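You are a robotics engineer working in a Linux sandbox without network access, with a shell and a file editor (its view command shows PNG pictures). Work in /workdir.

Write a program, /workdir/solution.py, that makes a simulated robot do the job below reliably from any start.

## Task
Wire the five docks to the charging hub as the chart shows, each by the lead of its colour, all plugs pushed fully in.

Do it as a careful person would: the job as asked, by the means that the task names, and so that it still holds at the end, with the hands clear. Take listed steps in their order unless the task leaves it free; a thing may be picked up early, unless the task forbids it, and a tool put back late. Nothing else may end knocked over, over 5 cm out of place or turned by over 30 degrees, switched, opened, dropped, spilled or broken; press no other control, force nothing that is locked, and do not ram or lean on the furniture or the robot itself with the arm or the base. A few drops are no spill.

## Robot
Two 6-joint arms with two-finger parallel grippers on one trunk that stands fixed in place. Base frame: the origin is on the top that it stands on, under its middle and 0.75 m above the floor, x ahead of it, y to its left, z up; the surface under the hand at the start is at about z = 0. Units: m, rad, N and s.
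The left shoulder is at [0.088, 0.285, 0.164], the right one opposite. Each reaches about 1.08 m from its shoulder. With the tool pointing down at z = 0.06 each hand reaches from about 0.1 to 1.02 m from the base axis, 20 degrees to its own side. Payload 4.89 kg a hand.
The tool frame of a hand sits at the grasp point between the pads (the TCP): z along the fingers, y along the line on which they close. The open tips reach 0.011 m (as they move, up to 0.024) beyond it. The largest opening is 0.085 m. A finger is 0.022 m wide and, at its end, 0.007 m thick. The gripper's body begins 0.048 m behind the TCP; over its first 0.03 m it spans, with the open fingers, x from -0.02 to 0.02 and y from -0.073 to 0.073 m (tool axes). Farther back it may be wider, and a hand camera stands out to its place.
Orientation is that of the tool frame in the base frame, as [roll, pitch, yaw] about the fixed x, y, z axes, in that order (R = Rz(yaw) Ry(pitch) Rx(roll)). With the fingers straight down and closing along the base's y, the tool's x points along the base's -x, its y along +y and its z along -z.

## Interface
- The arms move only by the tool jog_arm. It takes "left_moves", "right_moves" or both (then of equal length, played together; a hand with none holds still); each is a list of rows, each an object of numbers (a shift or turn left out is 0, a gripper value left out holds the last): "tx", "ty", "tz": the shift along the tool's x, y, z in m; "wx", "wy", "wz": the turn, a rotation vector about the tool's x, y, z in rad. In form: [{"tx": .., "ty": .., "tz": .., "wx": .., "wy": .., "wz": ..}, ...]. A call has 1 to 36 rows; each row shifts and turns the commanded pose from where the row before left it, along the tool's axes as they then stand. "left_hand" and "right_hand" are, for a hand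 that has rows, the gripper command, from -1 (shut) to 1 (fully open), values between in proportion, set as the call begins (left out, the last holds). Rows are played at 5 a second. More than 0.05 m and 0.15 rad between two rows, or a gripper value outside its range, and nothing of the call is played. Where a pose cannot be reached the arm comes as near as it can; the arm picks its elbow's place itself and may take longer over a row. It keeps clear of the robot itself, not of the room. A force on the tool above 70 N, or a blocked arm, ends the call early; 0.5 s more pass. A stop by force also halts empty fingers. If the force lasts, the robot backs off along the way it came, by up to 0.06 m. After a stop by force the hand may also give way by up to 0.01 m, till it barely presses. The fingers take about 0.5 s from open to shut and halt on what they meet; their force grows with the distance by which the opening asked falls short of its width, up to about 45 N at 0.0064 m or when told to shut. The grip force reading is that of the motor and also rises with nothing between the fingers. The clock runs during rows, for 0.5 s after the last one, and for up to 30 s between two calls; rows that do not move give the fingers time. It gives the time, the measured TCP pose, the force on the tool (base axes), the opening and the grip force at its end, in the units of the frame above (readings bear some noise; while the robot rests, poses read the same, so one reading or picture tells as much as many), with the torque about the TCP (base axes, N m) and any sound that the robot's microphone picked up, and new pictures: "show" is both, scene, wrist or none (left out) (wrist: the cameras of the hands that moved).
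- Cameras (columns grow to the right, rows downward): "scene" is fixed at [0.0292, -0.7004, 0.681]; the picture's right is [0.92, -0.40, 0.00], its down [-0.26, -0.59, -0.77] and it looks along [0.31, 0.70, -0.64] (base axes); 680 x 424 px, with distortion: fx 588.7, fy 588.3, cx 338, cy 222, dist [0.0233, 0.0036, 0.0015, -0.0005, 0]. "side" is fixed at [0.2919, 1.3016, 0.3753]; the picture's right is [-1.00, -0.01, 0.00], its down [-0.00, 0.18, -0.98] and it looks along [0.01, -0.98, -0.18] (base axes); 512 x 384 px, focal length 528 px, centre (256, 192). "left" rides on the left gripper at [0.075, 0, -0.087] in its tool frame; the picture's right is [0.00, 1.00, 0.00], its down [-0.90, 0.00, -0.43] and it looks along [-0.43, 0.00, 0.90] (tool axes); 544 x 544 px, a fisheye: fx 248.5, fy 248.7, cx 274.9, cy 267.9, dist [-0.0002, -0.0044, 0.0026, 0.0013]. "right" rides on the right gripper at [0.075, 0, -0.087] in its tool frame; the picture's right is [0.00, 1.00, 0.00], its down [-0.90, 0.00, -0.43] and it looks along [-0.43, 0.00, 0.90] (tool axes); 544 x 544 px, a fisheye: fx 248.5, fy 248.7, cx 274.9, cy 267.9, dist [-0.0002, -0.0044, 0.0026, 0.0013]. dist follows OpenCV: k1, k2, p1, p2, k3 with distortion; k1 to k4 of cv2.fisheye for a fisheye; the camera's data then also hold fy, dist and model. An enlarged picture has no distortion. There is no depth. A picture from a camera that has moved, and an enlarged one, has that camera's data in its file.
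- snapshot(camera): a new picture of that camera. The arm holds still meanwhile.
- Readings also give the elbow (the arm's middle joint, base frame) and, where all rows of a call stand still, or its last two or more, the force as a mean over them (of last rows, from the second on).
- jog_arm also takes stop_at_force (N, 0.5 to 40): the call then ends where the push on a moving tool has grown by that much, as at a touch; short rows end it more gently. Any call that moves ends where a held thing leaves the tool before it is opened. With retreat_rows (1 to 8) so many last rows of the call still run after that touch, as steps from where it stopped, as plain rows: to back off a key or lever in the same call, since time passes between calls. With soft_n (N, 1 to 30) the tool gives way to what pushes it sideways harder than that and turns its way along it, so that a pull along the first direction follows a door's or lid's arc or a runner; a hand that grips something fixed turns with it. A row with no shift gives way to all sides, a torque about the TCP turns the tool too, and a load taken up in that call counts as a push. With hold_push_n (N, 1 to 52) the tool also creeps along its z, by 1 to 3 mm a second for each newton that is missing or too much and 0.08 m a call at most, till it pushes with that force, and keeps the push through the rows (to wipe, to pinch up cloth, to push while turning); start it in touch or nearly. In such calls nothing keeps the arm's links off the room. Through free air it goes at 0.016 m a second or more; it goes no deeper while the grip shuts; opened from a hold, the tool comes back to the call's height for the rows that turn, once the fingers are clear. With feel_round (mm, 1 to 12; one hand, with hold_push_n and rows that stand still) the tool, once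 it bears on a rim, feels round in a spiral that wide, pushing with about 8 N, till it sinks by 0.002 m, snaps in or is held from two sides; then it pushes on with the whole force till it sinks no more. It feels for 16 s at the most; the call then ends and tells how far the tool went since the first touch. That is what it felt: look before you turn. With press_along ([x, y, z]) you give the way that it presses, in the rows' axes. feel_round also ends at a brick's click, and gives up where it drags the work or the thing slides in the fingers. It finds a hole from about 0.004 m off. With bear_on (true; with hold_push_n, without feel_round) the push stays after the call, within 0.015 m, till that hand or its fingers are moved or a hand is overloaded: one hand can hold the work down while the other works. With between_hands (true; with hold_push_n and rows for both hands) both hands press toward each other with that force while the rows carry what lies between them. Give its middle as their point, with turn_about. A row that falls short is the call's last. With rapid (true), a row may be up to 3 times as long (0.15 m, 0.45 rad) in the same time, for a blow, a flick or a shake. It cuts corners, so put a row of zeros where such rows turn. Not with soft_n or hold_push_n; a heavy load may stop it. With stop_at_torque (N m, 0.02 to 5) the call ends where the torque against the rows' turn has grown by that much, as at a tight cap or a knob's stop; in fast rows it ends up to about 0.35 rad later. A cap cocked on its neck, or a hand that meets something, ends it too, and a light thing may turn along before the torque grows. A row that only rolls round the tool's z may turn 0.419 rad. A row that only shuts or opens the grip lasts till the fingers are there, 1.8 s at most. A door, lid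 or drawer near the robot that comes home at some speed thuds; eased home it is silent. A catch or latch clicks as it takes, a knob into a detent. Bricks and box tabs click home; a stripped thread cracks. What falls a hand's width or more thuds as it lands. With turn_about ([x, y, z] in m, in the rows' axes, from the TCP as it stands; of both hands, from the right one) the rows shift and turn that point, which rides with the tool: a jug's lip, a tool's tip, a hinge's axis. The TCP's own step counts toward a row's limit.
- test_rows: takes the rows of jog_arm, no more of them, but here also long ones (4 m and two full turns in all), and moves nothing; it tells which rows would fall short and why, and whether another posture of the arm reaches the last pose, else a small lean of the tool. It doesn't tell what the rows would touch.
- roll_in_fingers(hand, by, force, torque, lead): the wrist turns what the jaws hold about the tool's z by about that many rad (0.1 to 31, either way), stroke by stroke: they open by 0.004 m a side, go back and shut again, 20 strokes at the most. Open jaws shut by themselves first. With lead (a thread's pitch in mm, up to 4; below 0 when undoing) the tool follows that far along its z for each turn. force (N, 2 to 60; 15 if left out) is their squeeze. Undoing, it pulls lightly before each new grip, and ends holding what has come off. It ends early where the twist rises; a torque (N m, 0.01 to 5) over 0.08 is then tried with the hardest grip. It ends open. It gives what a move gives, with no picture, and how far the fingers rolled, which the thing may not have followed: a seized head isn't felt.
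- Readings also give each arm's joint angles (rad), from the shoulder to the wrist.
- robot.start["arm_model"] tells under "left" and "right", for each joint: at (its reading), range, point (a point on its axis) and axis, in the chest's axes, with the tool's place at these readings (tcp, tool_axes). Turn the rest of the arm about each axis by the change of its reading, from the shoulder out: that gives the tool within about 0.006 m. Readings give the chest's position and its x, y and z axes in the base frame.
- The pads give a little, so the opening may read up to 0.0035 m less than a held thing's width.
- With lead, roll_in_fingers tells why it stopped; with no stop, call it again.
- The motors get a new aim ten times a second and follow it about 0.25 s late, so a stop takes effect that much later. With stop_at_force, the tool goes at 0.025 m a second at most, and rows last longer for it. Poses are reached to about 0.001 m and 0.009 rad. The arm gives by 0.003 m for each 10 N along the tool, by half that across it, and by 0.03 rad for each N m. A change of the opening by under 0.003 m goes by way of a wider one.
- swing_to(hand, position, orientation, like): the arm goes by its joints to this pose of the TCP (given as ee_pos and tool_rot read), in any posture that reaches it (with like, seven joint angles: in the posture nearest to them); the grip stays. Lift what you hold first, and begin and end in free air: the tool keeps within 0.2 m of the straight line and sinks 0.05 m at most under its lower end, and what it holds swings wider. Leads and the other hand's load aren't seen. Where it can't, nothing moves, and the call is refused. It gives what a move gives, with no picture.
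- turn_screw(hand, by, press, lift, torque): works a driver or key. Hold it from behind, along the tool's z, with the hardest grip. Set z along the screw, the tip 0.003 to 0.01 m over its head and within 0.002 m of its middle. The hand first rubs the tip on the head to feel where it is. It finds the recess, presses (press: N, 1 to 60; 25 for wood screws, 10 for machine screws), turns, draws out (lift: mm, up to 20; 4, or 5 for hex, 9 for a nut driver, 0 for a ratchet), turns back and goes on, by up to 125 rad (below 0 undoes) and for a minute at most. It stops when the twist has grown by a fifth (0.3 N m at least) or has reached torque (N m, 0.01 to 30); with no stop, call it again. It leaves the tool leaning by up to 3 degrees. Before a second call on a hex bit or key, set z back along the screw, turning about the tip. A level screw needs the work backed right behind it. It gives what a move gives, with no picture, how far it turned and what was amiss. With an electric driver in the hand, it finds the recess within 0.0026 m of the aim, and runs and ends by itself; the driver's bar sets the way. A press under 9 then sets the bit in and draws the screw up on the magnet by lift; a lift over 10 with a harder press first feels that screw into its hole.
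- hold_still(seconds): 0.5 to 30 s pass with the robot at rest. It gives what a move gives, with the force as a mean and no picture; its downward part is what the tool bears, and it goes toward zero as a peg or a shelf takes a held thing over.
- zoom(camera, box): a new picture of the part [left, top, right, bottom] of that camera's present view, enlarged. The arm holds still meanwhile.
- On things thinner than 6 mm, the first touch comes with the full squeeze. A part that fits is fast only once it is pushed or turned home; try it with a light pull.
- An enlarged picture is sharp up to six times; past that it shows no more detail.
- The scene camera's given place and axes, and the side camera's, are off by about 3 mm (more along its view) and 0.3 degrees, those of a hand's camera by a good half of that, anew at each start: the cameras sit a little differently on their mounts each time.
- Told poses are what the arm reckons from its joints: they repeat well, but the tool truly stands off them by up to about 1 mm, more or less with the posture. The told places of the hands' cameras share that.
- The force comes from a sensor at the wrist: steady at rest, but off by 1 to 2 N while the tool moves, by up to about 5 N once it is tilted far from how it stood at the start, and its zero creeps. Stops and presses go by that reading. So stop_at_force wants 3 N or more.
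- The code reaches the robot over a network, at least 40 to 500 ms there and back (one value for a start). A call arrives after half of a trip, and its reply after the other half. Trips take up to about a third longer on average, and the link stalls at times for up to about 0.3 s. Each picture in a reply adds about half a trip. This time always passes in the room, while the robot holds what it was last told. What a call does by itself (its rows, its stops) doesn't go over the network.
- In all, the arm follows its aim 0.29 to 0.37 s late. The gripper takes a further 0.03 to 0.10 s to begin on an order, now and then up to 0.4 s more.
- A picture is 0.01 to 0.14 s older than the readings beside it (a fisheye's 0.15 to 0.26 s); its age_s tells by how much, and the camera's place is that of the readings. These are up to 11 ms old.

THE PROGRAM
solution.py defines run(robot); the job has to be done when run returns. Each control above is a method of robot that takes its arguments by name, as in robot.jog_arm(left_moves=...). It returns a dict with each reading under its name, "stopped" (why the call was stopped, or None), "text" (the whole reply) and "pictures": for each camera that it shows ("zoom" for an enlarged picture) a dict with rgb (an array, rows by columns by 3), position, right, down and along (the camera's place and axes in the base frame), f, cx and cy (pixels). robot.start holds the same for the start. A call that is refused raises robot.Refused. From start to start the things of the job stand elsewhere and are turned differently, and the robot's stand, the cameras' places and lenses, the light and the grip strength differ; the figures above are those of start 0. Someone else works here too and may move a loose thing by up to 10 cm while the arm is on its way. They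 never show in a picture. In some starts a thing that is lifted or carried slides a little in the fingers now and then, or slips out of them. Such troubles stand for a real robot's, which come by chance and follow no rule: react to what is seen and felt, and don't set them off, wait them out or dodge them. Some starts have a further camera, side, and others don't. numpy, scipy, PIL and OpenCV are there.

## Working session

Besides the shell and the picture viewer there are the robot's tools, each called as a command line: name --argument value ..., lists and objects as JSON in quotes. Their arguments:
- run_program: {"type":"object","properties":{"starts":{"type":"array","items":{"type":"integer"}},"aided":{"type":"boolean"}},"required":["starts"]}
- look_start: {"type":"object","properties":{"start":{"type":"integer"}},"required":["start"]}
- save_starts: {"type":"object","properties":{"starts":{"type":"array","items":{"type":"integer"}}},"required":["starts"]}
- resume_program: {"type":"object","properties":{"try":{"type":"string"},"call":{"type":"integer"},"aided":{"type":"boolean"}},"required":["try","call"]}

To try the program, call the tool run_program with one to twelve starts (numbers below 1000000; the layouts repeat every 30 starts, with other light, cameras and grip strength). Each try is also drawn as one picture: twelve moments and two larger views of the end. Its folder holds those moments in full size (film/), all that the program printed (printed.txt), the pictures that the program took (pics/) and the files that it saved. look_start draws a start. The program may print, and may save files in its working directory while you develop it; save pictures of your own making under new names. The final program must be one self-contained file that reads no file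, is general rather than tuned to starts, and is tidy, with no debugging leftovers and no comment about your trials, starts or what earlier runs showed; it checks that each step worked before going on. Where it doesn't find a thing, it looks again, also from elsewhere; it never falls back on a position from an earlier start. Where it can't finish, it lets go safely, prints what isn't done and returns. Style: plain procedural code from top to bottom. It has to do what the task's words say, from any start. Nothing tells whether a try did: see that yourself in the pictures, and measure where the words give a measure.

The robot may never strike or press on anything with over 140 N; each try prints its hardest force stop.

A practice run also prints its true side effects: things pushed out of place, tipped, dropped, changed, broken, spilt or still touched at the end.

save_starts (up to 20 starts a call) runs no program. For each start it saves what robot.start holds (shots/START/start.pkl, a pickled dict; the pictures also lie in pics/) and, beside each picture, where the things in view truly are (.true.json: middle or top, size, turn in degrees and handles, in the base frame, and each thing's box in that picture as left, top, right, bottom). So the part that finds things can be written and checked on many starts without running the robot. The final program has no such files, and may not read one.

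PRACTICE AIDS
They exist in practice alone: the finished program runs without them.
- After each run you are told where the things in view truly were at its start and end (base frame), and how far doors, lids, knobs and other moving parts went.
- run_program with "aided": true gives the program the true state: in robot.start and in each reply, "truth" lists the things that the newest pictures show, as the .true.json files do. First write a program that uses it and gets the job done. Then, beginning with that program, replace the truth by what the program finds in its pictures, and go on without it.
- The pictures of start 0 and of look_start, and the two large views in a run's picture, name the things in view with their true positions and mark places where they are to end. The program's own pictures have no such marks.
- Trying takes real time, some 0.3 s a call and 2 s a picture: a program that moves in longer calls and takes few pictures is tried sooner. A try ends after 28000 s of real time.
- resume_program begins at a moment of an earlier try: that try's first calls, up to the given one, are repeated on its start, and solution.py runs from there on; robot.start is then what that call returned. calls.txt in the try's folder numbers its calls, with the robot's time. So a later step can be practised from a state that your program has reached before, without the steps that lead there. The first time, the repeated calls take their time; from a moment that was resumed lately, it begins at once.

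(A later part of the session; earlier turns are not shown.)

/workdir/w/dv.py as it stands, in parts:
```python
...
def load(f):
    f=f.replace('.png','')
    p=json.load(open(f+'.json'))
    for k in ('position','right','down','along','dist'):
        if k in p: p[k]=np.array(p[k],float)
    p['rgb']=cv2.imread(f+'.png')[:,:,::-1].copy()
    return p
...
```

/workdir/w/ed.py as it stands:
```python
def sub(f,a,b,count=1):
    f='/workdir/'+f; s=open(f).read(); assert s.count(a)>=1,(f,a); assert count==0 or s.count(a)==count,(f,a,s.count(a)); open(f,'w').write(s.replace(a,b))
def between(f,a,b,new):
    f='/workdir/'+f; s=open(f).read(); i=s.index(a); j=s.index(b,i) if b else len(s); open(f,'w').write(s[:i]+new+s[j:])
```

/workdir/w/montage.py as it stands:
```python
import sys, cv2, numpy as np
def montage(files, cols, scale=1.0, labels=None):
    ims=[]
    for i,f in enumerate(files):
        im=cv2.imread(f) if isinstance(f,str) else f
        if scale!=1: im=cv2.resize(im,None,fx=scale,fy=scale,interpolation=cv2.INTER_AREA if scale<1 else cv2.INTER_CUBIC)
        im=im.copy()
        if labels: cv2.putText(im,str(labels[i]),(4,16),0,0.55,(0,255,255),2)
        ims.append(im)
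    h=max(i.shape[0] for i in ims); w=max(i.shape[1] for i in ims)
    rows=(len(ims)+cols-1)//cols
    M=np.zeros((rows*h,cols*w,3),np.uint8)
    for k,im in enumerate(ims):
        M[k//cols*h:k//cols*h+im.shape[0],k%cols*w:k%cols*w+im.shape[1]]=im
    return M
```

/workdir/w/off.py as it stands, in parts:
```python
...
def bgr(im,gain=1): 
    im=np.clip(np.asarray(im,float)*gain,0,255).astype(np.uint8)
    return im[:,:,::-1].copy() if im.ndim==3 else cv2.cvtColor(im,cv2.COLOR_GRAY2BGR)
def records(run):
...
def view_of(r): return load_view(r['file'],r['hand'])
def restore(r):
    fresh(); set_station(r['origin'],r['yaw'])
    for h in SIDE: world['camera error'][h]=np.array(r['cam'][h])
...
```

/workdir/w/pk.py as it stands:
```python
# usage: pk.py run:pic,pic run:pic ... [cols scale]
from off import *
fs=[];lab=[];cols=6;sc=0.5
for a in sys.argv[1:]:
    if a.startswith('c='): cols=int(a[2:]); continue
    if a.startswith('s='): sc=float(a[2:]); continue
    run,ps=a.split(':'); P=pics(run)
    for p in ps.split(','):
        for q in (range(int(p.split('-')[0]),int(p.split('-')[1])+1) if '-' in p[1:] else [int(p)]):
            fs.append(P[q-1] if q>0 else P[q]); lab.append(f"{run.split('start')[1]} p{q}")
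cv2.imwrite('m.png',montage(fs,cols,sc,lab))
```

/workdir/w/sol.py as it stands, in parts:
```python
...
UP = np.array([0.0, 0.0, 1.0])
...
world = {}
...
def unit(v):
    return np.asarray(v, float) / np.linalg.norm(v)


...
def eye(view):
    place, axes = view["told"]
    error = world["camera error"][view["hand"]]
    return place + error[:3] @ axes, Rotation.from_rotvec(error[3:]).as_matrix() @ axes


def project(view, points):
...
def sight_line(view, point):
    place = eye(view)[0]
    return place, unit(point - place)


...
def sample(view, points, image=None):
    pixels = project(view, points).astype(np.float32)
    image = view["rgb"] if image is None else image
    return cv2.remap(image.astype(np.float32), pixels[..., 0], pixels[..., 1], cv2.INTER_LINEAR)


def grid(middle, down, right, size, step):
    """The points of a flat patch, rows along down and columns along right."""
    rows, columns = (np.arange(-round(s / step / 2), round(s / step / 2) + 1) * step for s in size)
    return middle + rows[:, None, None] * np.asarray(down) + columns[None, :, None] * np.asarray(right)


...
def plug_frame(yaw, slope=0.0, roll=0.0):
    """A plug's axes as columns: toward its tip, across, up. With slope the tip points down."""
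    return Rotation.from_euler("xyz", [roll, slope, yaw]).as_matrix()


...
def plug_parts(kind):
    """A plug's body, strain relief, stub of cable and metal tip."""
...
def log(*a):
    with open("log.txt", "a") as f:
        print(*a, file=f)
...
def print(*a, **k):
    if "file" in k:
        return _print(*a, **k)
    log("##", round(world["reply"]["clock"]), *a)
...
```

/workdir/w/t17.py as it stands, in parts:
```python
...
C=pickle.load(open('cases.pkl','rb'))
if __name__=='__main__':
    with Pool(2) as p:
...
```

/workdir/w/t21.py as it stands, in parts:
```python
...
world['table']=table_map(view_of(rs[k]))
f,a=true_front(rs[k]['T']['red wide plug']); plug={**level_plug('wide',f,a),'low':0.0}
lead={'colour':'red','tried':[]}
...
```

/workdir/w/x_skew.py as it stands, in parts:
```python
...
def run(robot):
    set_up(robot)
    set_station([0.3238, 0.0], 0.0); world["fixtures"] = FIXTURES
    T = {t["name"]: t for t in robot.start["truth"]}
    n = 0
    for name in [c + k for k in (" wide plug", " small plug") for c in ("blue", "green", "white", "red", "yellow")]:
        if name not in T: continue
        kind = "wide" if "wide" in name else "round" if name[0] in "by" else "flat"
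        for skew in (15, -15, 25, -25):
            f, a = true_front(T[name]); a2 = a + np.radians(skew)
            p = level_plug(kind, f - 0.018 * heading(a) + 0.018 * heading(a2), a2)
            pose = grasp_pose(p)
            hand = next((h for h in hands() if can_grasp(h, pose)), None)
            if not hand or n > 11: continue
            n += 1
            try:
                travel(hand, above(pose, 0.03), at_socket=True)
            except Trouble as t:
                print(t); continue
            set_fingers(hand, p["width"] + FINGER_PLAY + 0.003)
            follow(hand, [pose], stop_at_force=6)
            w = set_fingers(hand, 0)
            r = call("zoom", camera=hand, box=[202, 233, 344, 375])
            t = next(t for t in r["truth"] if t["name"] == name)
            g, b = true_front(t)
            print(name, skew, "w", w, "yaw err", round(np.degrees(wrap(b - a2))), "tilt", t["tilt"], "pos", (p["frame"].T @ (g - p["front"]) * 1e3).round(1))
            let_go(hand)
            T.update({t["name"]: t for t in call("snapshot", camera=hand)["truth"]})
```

View /workdir/w/m.png

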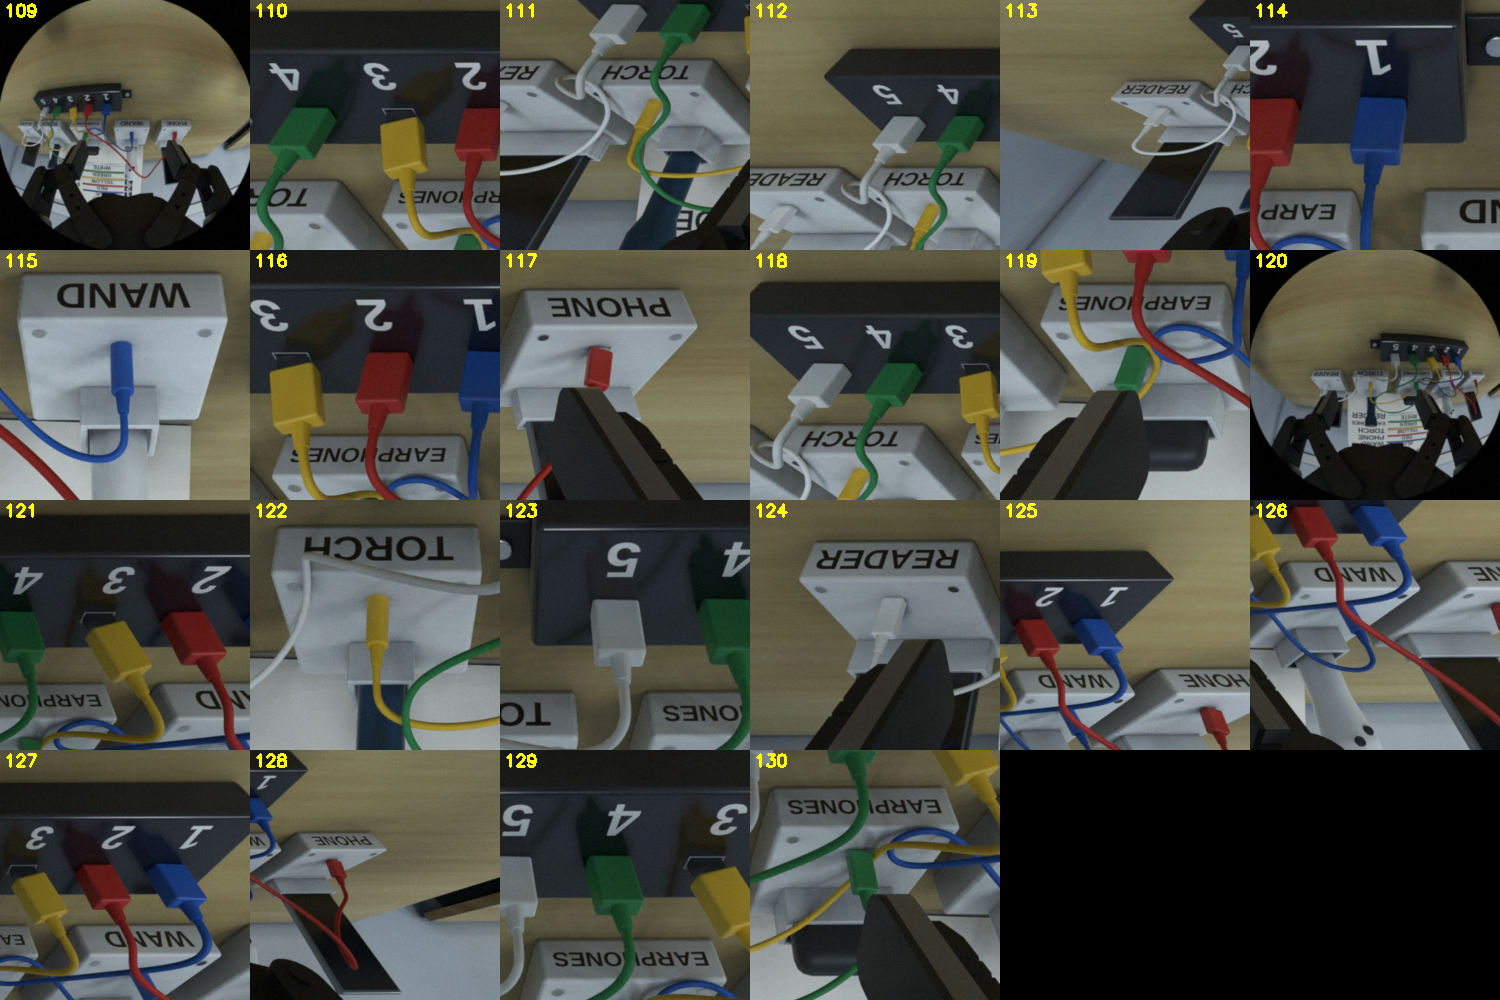

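```bash
cd /workdir/w && cat > t22.py <<'EOF'
from off import *
import json
def cases():
    out=[]
    for s in (31,34,45,54,37,56):
        run=f'017_start{s}'; rs=records(run)
        for lf in sorted(glob.glob(f'/workdir/runs/{run}/leads*.json')):
            k=int(lf.split('leads')[1][:-5]); L=json.load(open(lf)); seated=[(l,e) for l in L for e in ('hub','dock') if l[e]['seated']]
            n=len(seated)+1
            if k+2*n>len(rs): continue
            for j,(l,e) in enumerate(seated):
                t=rs[k+2*n-1]['T'].get(l['colour']+(' wide plug' if e=='hub' else ' small plug'))
                out.append({'run':s,'k':k,'colour':l['colour'],'end':e,'kind':l[e]['kind'],'place':np.array(l[e]['place']),'t':t,
                            'views':[rs[k+1+j],rs[k+n+1+j]],'wide':[rs[k],rs[k+n]]})
    return out
if __name__=='__main__':
    ims=[]
    for c in cases():
        if c['end']=='dock' and (c['colour']=='white' or c['t']['tilt']>3):
            r=c['views'][int(c['place'][1]-c['views'][0]['origin'][1]<0.01)]; restore(r); v=view_of(r)
            p,s=sight_line(v,c['place']+0.012*UP); ac=unit(np.cross(s,UP))
            im=sample(v,grid(c['place']+0.012*UP,np.cross(s,ac),ac,(0.05,0.04),0.00015))
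            lo,hi=np.percentile(im,[8,99.5]); im=bgr((im-lo)/(hi-lo)*255)
            cv2.putText(im,f"{c['run']} {c['t']['tilt']} {c['t']['centre'][2]}",(3,15),0,0.5,(0,255,255),1); ims.append(im)
    ims+=[ims[0]*0]*(-len(ims)%6)
    cv2.imwrite('m.png',np.vstack([np.hstack(ims[i:i+6]) for i in range(0,len(ims),6)]))
EOF
python3 t22.py
```

```text
/workdir/w/t22.py:23: RuntimeWarning: invalid value encountered in divide
  lo,hi=np.percentile(im,[8,99.5]); im=bgr((im-lo)/(hi-lo)*255)
/workdir/w/off.py:19: RuntimeWarning: invalid value encountered in cast
  im=np.clip(np.asarray(im,float)*gain,0,255).astype(np.uint8)
```

View /workdir/w/m.png

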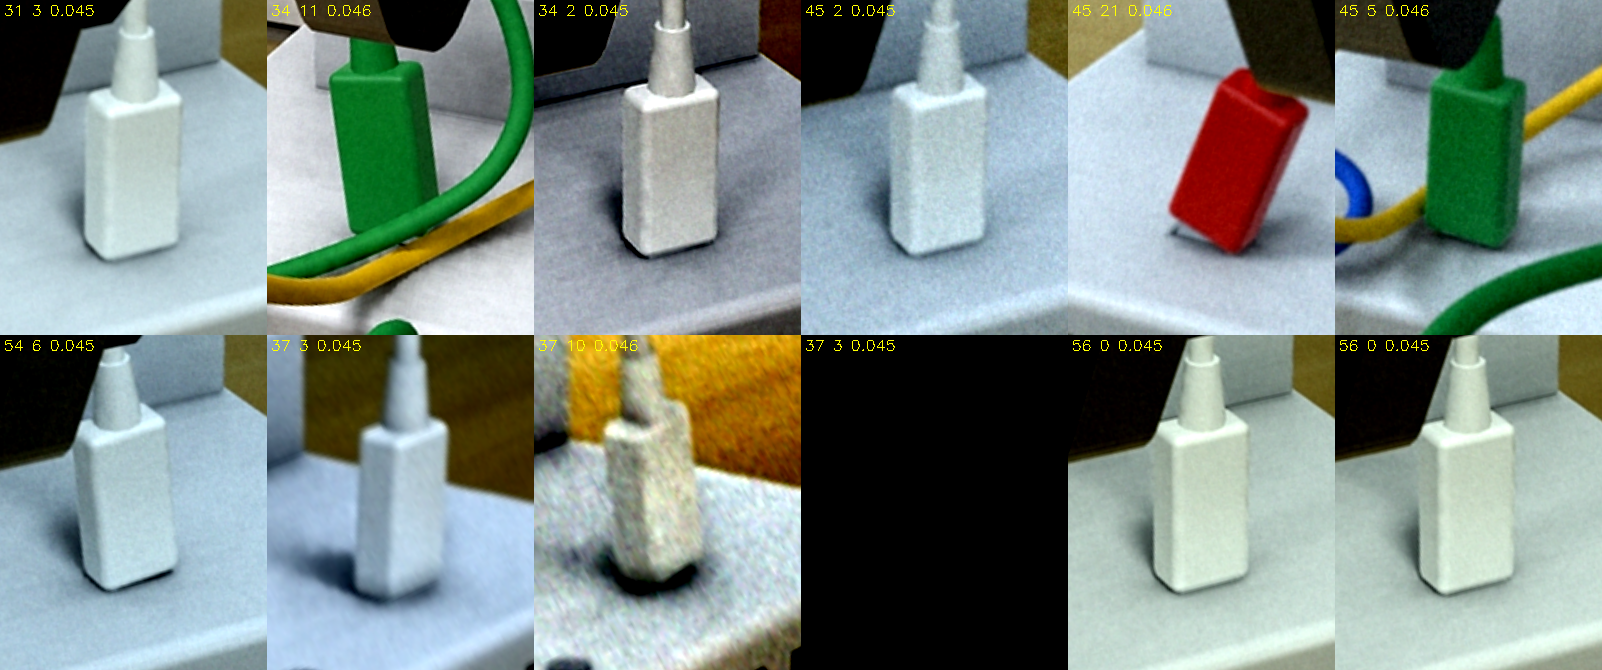

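```bash
cd /workdir/w && cat > t23.py <<'EOF'
import json,sys,glob
for run in sorted(glob.glob(f'/workdir/runs/{sys.argv[1]}_start*')):
    hist={}
    for l in open(run+'/truth.jsonl'):
        r=json.loads(l)
        for t in r['truth'] or []:
            if t['name'].endswith('plug') and 0.042<t['centre'][2]<0.0495 and t['tilt']<30:
                h=hist.setdefault(t['name'][:-5],[])
                v=(t['tilt'],round(t['centre'][2]*1000))
                if not h or abs(h[-1][1][0]-v[0])>1 or h[-1][1][1]!=v[1]: h.append((r['n'],v))
    print(run[-11:],'; '.join(k+' '+' '.join(f"[{n}]{a}°/{z}" for n,(a,z) in h) for k,h in hist.items() if max(a for n,(a,z) in h)>2))
EOF
python3 t23.py 017; grep -n "press flat" -B7 -A5 ../runs/017_start54/log.txt | sed 's/ \+/ /g' | cut -c1-260 | head -14
```

```text
017_start31 red small [218]3°/45 [370]1°/45; white small [301]3°/45
017_start34 yellow wide [78]1°/44 [231]4°/44 [378]2°/44; red wide [127]3°/44; green small [258]10°/46
017_start37 yellow small [101]3°/44 [367]1°/44 [477]3°/44; white small [240]3°/45 [477]10°/46; red wide [268]3°/45
017_start45 yellow wide [75]1°/44 [149]16°/49 [419]19°/49; white wide [149]4°/44 [190]2°/44; blue small [284]4°/44 [419]2°/44; red small [356]22°/46; green wide [386]4°/44 [419]2°/44; green small [419]5°/46
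017_start54 white wide [129]2°/44 [175]4°/44; white small [175]6°/45; green small [377]3°/45
017_start56 blue wide [205]1°/44 [504]4°/44; green wide [492]0°/44 [636]4°/44
183- [161] t=400.3 left n=8 [ 0.2074 -0.1378 0.1397] [ -0.1 55.1 154.5] F=[0.3, -2.1, -1.3] w=0.0127 
184- [162] t=407.8 left n=33 [ 0.4538 -0.3208 0.1367] [ -0. -35. 179.8] F=[-1.3, 0.6, -0.5] w=0.0127 
185- [163] t=411.4 left n=5 [ 0.4539 -0.3209 0.0807] [ -0. -35. 179.8] F=[-0.9, 0.7, -0.4] w=0.0127 {'stop_at_force': 8} 
186- [164] t=413.9 left n=12 [ 0.4538 -0.3212 0.0672] [ -0. -35.1 179.8] F=[-0.9, 0.7, 0.5] w=0.0127 {'stop_at_force': 3} ["stopped in row 8 (left hand): the force on the tool changed by as much as was asked; the commanded pose now lies on the row's line, as f
187- [165] t=415.9 left n=5 [ 0.4659 -0.3204 0.0688] [ -0. -35. 179.8] F=[-1.4, 0.6, -1.2] w=0.0127 
188- [166] t=417.2 left n=5 [ 0.4658 -0.3207 0.068 ] [ -0.1 -35. -179.7] F=[-1.2, 0.9, -1.2] w=0.0127 {'stop_at_force': 3} ["stopped in row 3 (left hand): the force on the tool changed by as much as was asked; the commanded pose now lies on the row's line, as 
189- [167] t=421.0 left n=3 [ 0.4646 -0.3206 0.0598] [ -0. -36.9 -179.5] F=[-0.9, 0.5, 0.3] w=0.0127 {'hold_push_n': 16, 'feel_round': 4} ['the left tool went since the first touch: [-0.0009, 0.0003, -0.0057]', 'heard: snap', 'stopped in row 3 (left hand): it 
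190:## 421 press flat left 0 {'feel_round': 4} [-1.3 -0. -6.2] {'snap'}
191- [168] t=422.6 left n=2 [ 0.4646 -0.3205 0.0598] [ -0. -36.9 -179.5] F=[-1.0, 0.6, -0.2] w=0.024 {'left_hand': -0.4423529411764706} 
192- [169] t=425.7 left n=3 [ 0.4371 -0.3205 0.0957] [ -0. -36.9 -179.5] F=[-0.8, 0.7, -1.4] w=0.024 {'stop_at_force': 6} 
193- [170] t=433.5 left n=8 [ 0.4368 -0.2311 0.1947] [ 0.1 -36.8 -179.4] F=[-1.3, 0.6, -2.1] w=0.024 {'stop_at_force': 4} ["stopped in row 5 (left hand): the force on the tool changed by as much as was asked; the commanded pose now lies on the row's line, as f
194-## 434 LEAVE STOP stopped in row 5 (left hand): the force on the tool changed [ 0.437 -0.231 0.195 0.002 -0.642 -3.131] [-1.3, 0.6, -2.1]
195- [171] t=436.4 left n=10 [ 0.4378 -0.3196 0.0958] [ -0.1 -37.3 -179.5] F=[-1.1, 0.6, -0.6] w=0.024 
--
```

```bash
cd /workdir && cat > src/78_check.py <<'EOF'
# ---------------------------------------------------------------- checking the seated plugs

def edge_strength(view, socket, turns, shifts):
    """How well the edges in a view follow the outline of an upright plug, for each turn and shift of it."""
    corners = plug_parts(socket["kind"])[0] @ plug_frame(world["yaw"] + np.pi, np.pi / 2).T
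    pixels = project(view, socket["place"] + corners)
    hull = cv2.convexHull(pixels.astype(np.float32), returnPoints=False).ravel()
    ring = np.r_[hull, hull[0]]
    along = np.r_[0, np.cumsum(np.linalg.norm(np.diff(pixels[ring], axis=0), axis=1))]
    outline = np.transpose([np.interp(np.linspace(0, along[-1], 61), along, part) for part in corners[ring].T])
    normals = np.diff(project(view, socket["place"] + outline), axis=0)[:, ::-1] * [-1, 1]
    normals /= np.linalg.norm(normals, axis=1)[:, None]
    blur = 0.0004 * view["f"] / np.linalg.norm(socket["place"] - eye(view)[0])
    image = cv2.GaussianBlur(np.log(view["rgb"].astype(np.float32) + 8), (0, 0), blur)
    points = socket["place"] + (outline[1:] + outline[:-1]) / 2 @ turns.transpose(0, 2, 1) + shifts[:, None]
    slopes = [sample(view, points, blur * np.gradient(image, axis=axis)) for axis in (1, 0)]
    steep = np.linalg.norm(slopes[0] * normals[:, :1] + slopes[1] * normals[:, 1:], axis=2)
    return (steep / (steep + 0.03)).mean(axis=1)


def stance(views, socket):
    """How far the plug in a socket leans and how far it stands out, and how clear its outline is."""
    leans, slips = np.radians(np.arange(-20, 21, 2.5)), (-0.001, 0, 0.001)
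    poses = np.array(list(product(leans, leans, [0], slips, slips, np.arange(-0.001, 0.006, 0.0007))))
    turns = Rotation.from_rotvec(poses[:, :3]).as_matrix()
    strength = np.mean([edge_strength(view, socket, turns, poses[:, 3:]) for view in views], axis=0)
    best = poses[np.argmax(strength)]
    return np.hypot(best[0], best[1]), best[5], strength.max()


EOF
cd w && cat > t24.py <<'EOF'
from t22 import *
import time
for c in cases():
    if c['run']==37 and c['k']!=91 and c['t']['tilt']<5: continue
    if c['run']==56 and c['k']!=158 and c['t']['tilt']<5: continue
    restore(c['views'][0]); V=[view_of(r) for r in c['views']]; t0=time.time()
    a,b,s=stance(V,c)
    print(c['run'],c['colour'][:3],c['end'][:3],f"{np.degrees(a):.0f}° {b*1000:.1f} {s:.2f} | {c['t']['tilt']} {c['t']['centre'][2]}",end='   ;' )
print(time.time()-t0)
EOF
python3 t24.py | tr ';' '\n' | paste - - - 
```

```text
31 yel hub 0° -0.3 0.83 | 0 0.044   	31 yel doc 4° -1.0 0.77 | 1 0.043   	31 blu hub 4° 0.4 0.83 | 1 0.044   
31 blu doc 0° 0.4 0.85 | 1 0.043   	31 red hub 0° 0.4 0.84 | 0 0.044   	31 red doc 4° 1.1 0.83 | 1 0.045   
31 whi hub 0° -0.3 0.85 | 0 0.044   	31 whi doc 6° -0.3 0.57 | 3 0.045   	31 gre hub 2° -0.3 0.80 | 1 0.044   
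31 gre doc 6° -1.0 0.71 | 1 0.045   	34 yel hub 8° -1.0 0.81 | 2 0.044   	34 yel doc 0° -0.3 0.85 | 1 0.043   
34 red hub 2° 1.1 0.85 | 2 0.044   	34 red doc 2° 0.4 0.86 | 0 0.045   	34 gre hub 2° 0.4 0.82 | 1 0.044   
34 gre doc 15° 2.5 0.80 | 11 0.046   	34 whi hub 0° 0.4 0.86 | 1 0.044   	34 whi doc 4° 1.1 0.60 | 2 0.045   
34 blu hub 2° 0.4 0.84 | 0 0.044   	34 blu doc 2° -0.3 0.81 | 2 0.043   	45 yel hub 18° -0.3 0.71 | 19 0.049   
45 yel doc 0° 0.4 0.83 | 0 0.043   	45 whi hub 4° 1.1 0.84 | 2 0.044   	45 whi doc 9° 1.8 0.57 | 2 0.045   
45 blu hub 4° 0.4 0.85 | 1 0.044   	45 blu doc 0° 0.4 0.81 | 2 0.044   	45 red hub 0° 0.4 0.84 | 2 0.044   
45 red doc 20° 1.8 0.83 | 21 0.046   	45 gre hub 4° 0.4 0.81 | 2 0.044   	45 gre doc 4° 1.1 0.86 | 5 0.046   
54 yel hub 0° -0.3 0.85 | 0 0.044   	54 yel doc 0° 0.4 0.84 | 0 0.043   	54 whi hub 6° 1.1 0.84 | 4 0.044   
54 whi doc 8° 1.8 0.60 | 6 0.045   	54 red hub 0° -0.3 0.85 | 1 0.044   	54 red doc 0° -0.3 0.87 | 0 0.045   
54 blu hub 2° 0.4 0.86 | 2 0.044   	54 blu doc 2° -0.3 0.84 | 0 0.043   	54 gre hub 4° 0.4 0.81 | 1 0.044   
54 gre doc 7° -1.0 0.82 | 3 0.045   	37 whi hub 20° 5.3 0.29 | 46 0.018   	37 whi doc 27° -0.3 0.24 | 10 0.046   
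37 yel hub 27° 5.3 0.15 | 90 0.035   	37 yel doc 28° -1.0 0.00 | 1 0.044   	37 blu hub 21° 5.3 0.02 | 0 0.044   
37 blu doc 8° -0.3 0.39 | 1 0.043   	37 whi hub 4° -0.3 0.25 | 1 0.044   	37 whi doc 28° -1.0 0.00 | 3 0.045   
37 red hub 28° -1.0 0.00 | 2 0.045   	37 red doc 28° -1.0 0.00 | 1 0.045   	37 gre hub 6° -1.0 0.69 | 0 0.044   
56 yel hub 28° 3.2 0.56 | 109 0.033   	56 yel doc 0° -1.0 0.83 | 1 0.043   	56 whi hub 2° -0.3 0.84 | 1 0.044   
56 whi doc 4° -0.3 0.59 | 0 0.045   	56 blu hub 6° 0.4 0.85 | 3 0.044   	56 blu doc 4° -0.3 0.85 | 1 0.043   
56 gre hub 2° -0.3 0.82 | 0 0.044   	0.368377685546875	
```

```bash
cd /workdir/w && python3 - <<'EOF'
import sys; sys.path.insert(0,'/workdir/w')
from ed import *
sub('src/78_check.py','''    best = poses[np.argmax(strength)]
    return np.hypot(best[0], best[1]), best[5], strength.max()''','''    home = (np.hypot(poses[:, 0], poses[:, 1]) < np.radians(4)) & (poses[:, 5] < 0.0015)
    return strength[home].max(), strength.max()''')
sub('w/t24.py','a,b,s=stance(V,c)','a,b=stance(V,c)')
sub('w/t24.py','{np.degrees(a):.0f}° {b*1000:.1f} {s:.2f}','{a:.2f} {b-a:.3f}')
sub('w/t24.py',"c['k']!=91 and","c['k']!=111 and")
EOF
python3 t24.py | tr ';' '\n' | paste - - - - ; python3 pk.py 017_start37:92-103 c=6 s=0.4
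```

```text
31 yel hub 0.83 0.000 | 0 0.044   	31 yel doc 0.77 0.000 | 1 0.043   	31 blu hub 0.83 0.000 | 1 0.044   	31 blu doc 0.85 0.000 | 1 0.043   
31 red hub 0.84 0.000 | 0 0.044   	31 red doc 0.83 0.000 | 1 0.045   	31 whi hub 0.85 0.000 | 0 0.044   	31 whi doc 0.56 0.012 | 3 0.045   
31 gre hub 0.80 0.000 | 1 0.044   	31 gre doc 0.71 0.004 | 1 0.045   	34 yel hub 0.81 0.008 | 2 0.044   	34 yel doc 0.85 0.000 | 1 0.043   
34 red hub 0.85 0.000 | 2 0.044   	34 red doc 0.86 0.000 | 0 0.045   	34 gre hub 0.82 0.000 | 1 0.044   	34 gre doc 0.69 0.102 | 11 0.046   
34 whi hub 0.86 0.000 | 1 0.044   	34 whi doc 0.60 0.000 | 2 0.045   	34 blu hub 0.84 0.000 | 0 0.044   	34 blu doc 0.81 0.000 | 2 0.043   
45 yel hub 0.57 0.143 | 19 0.049   	45 yel doc 0.83 0.000 | 0 0.043   	45 whi hub 0.84 0.000 | 2 0.044   	45 whi doc 0.55 0.016 | 2 0.045   
45 blu hub 0.85 0.000 | 1 0.044   	45 blu doc 0.81 0.000 | 2 0.044   	45 red hub 0.84 0.000 | 2 0.044   	45 red doc 0.54 0.289 | 21 0.046   
45 gre hub 0.81 0.000 | 2 0.044   	45 gre doc 0.86 0.000 | 5 0.046   	54 yel hub 0.85 0.000 | 0 0.044   	54 yel doc 0.84 0.000 | 0 0.043   
54 whi hub 0.84 0.001 | 4 0.044   	54 whi doc 0.58 0.018 | 6 0.045   	54 red hub 0.85 0.000 | 1 0.044   	54 red doc 0.87 0.000 | 0 0.045   
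54 blu hub 0.86 0.000 | 2 0.044   	54 blu doc 0.84 0.000 | 0 0.043   	54 gre hub 0.81 0.000 | 1 0.044   	54 gre doc 0.81 0.007 | 3 0.045   
37 yel doc 0.80 0.000 | 1 0.044   	37 blu hub 0.84 0.000 | 0 0.044   	37 blu doc 0.83 0.000 | 1 0.043   	37 whi hub 0.84 0.000 | 1 0.044   
37 whi doc 0.56 0.000 | 3 0.045   	37 red hub 0.85 0.000 | 2 0.045   	37 red doc 0.84 0.000 | 1 0.045   	37 gre hub 0.81 0.000 | 0 0.044   
37 whi hub 0.25 0.041 | 46 0.018   	37 whi doc 0.22 0.018 | 10 0.046   	37 yel hub 0.12 0.039 | 90 0.035   	56 yel hub 0.52 0.044 | 109 0.033   
56 yel doc 0.83 0.000 | 1 0.043   	56 whi hub 0.84 0.000 | 1 0.044   	56 whi doc 0.59 0.000 | 0 0.045   	56 blu hub 0.83 0.015 | 3 0.044   
56 blu doc 0.85 0.000 | 1 0.043   	56 gre hub 0.82 0.000 | 0 0.044   	0.39694833755493164	
```

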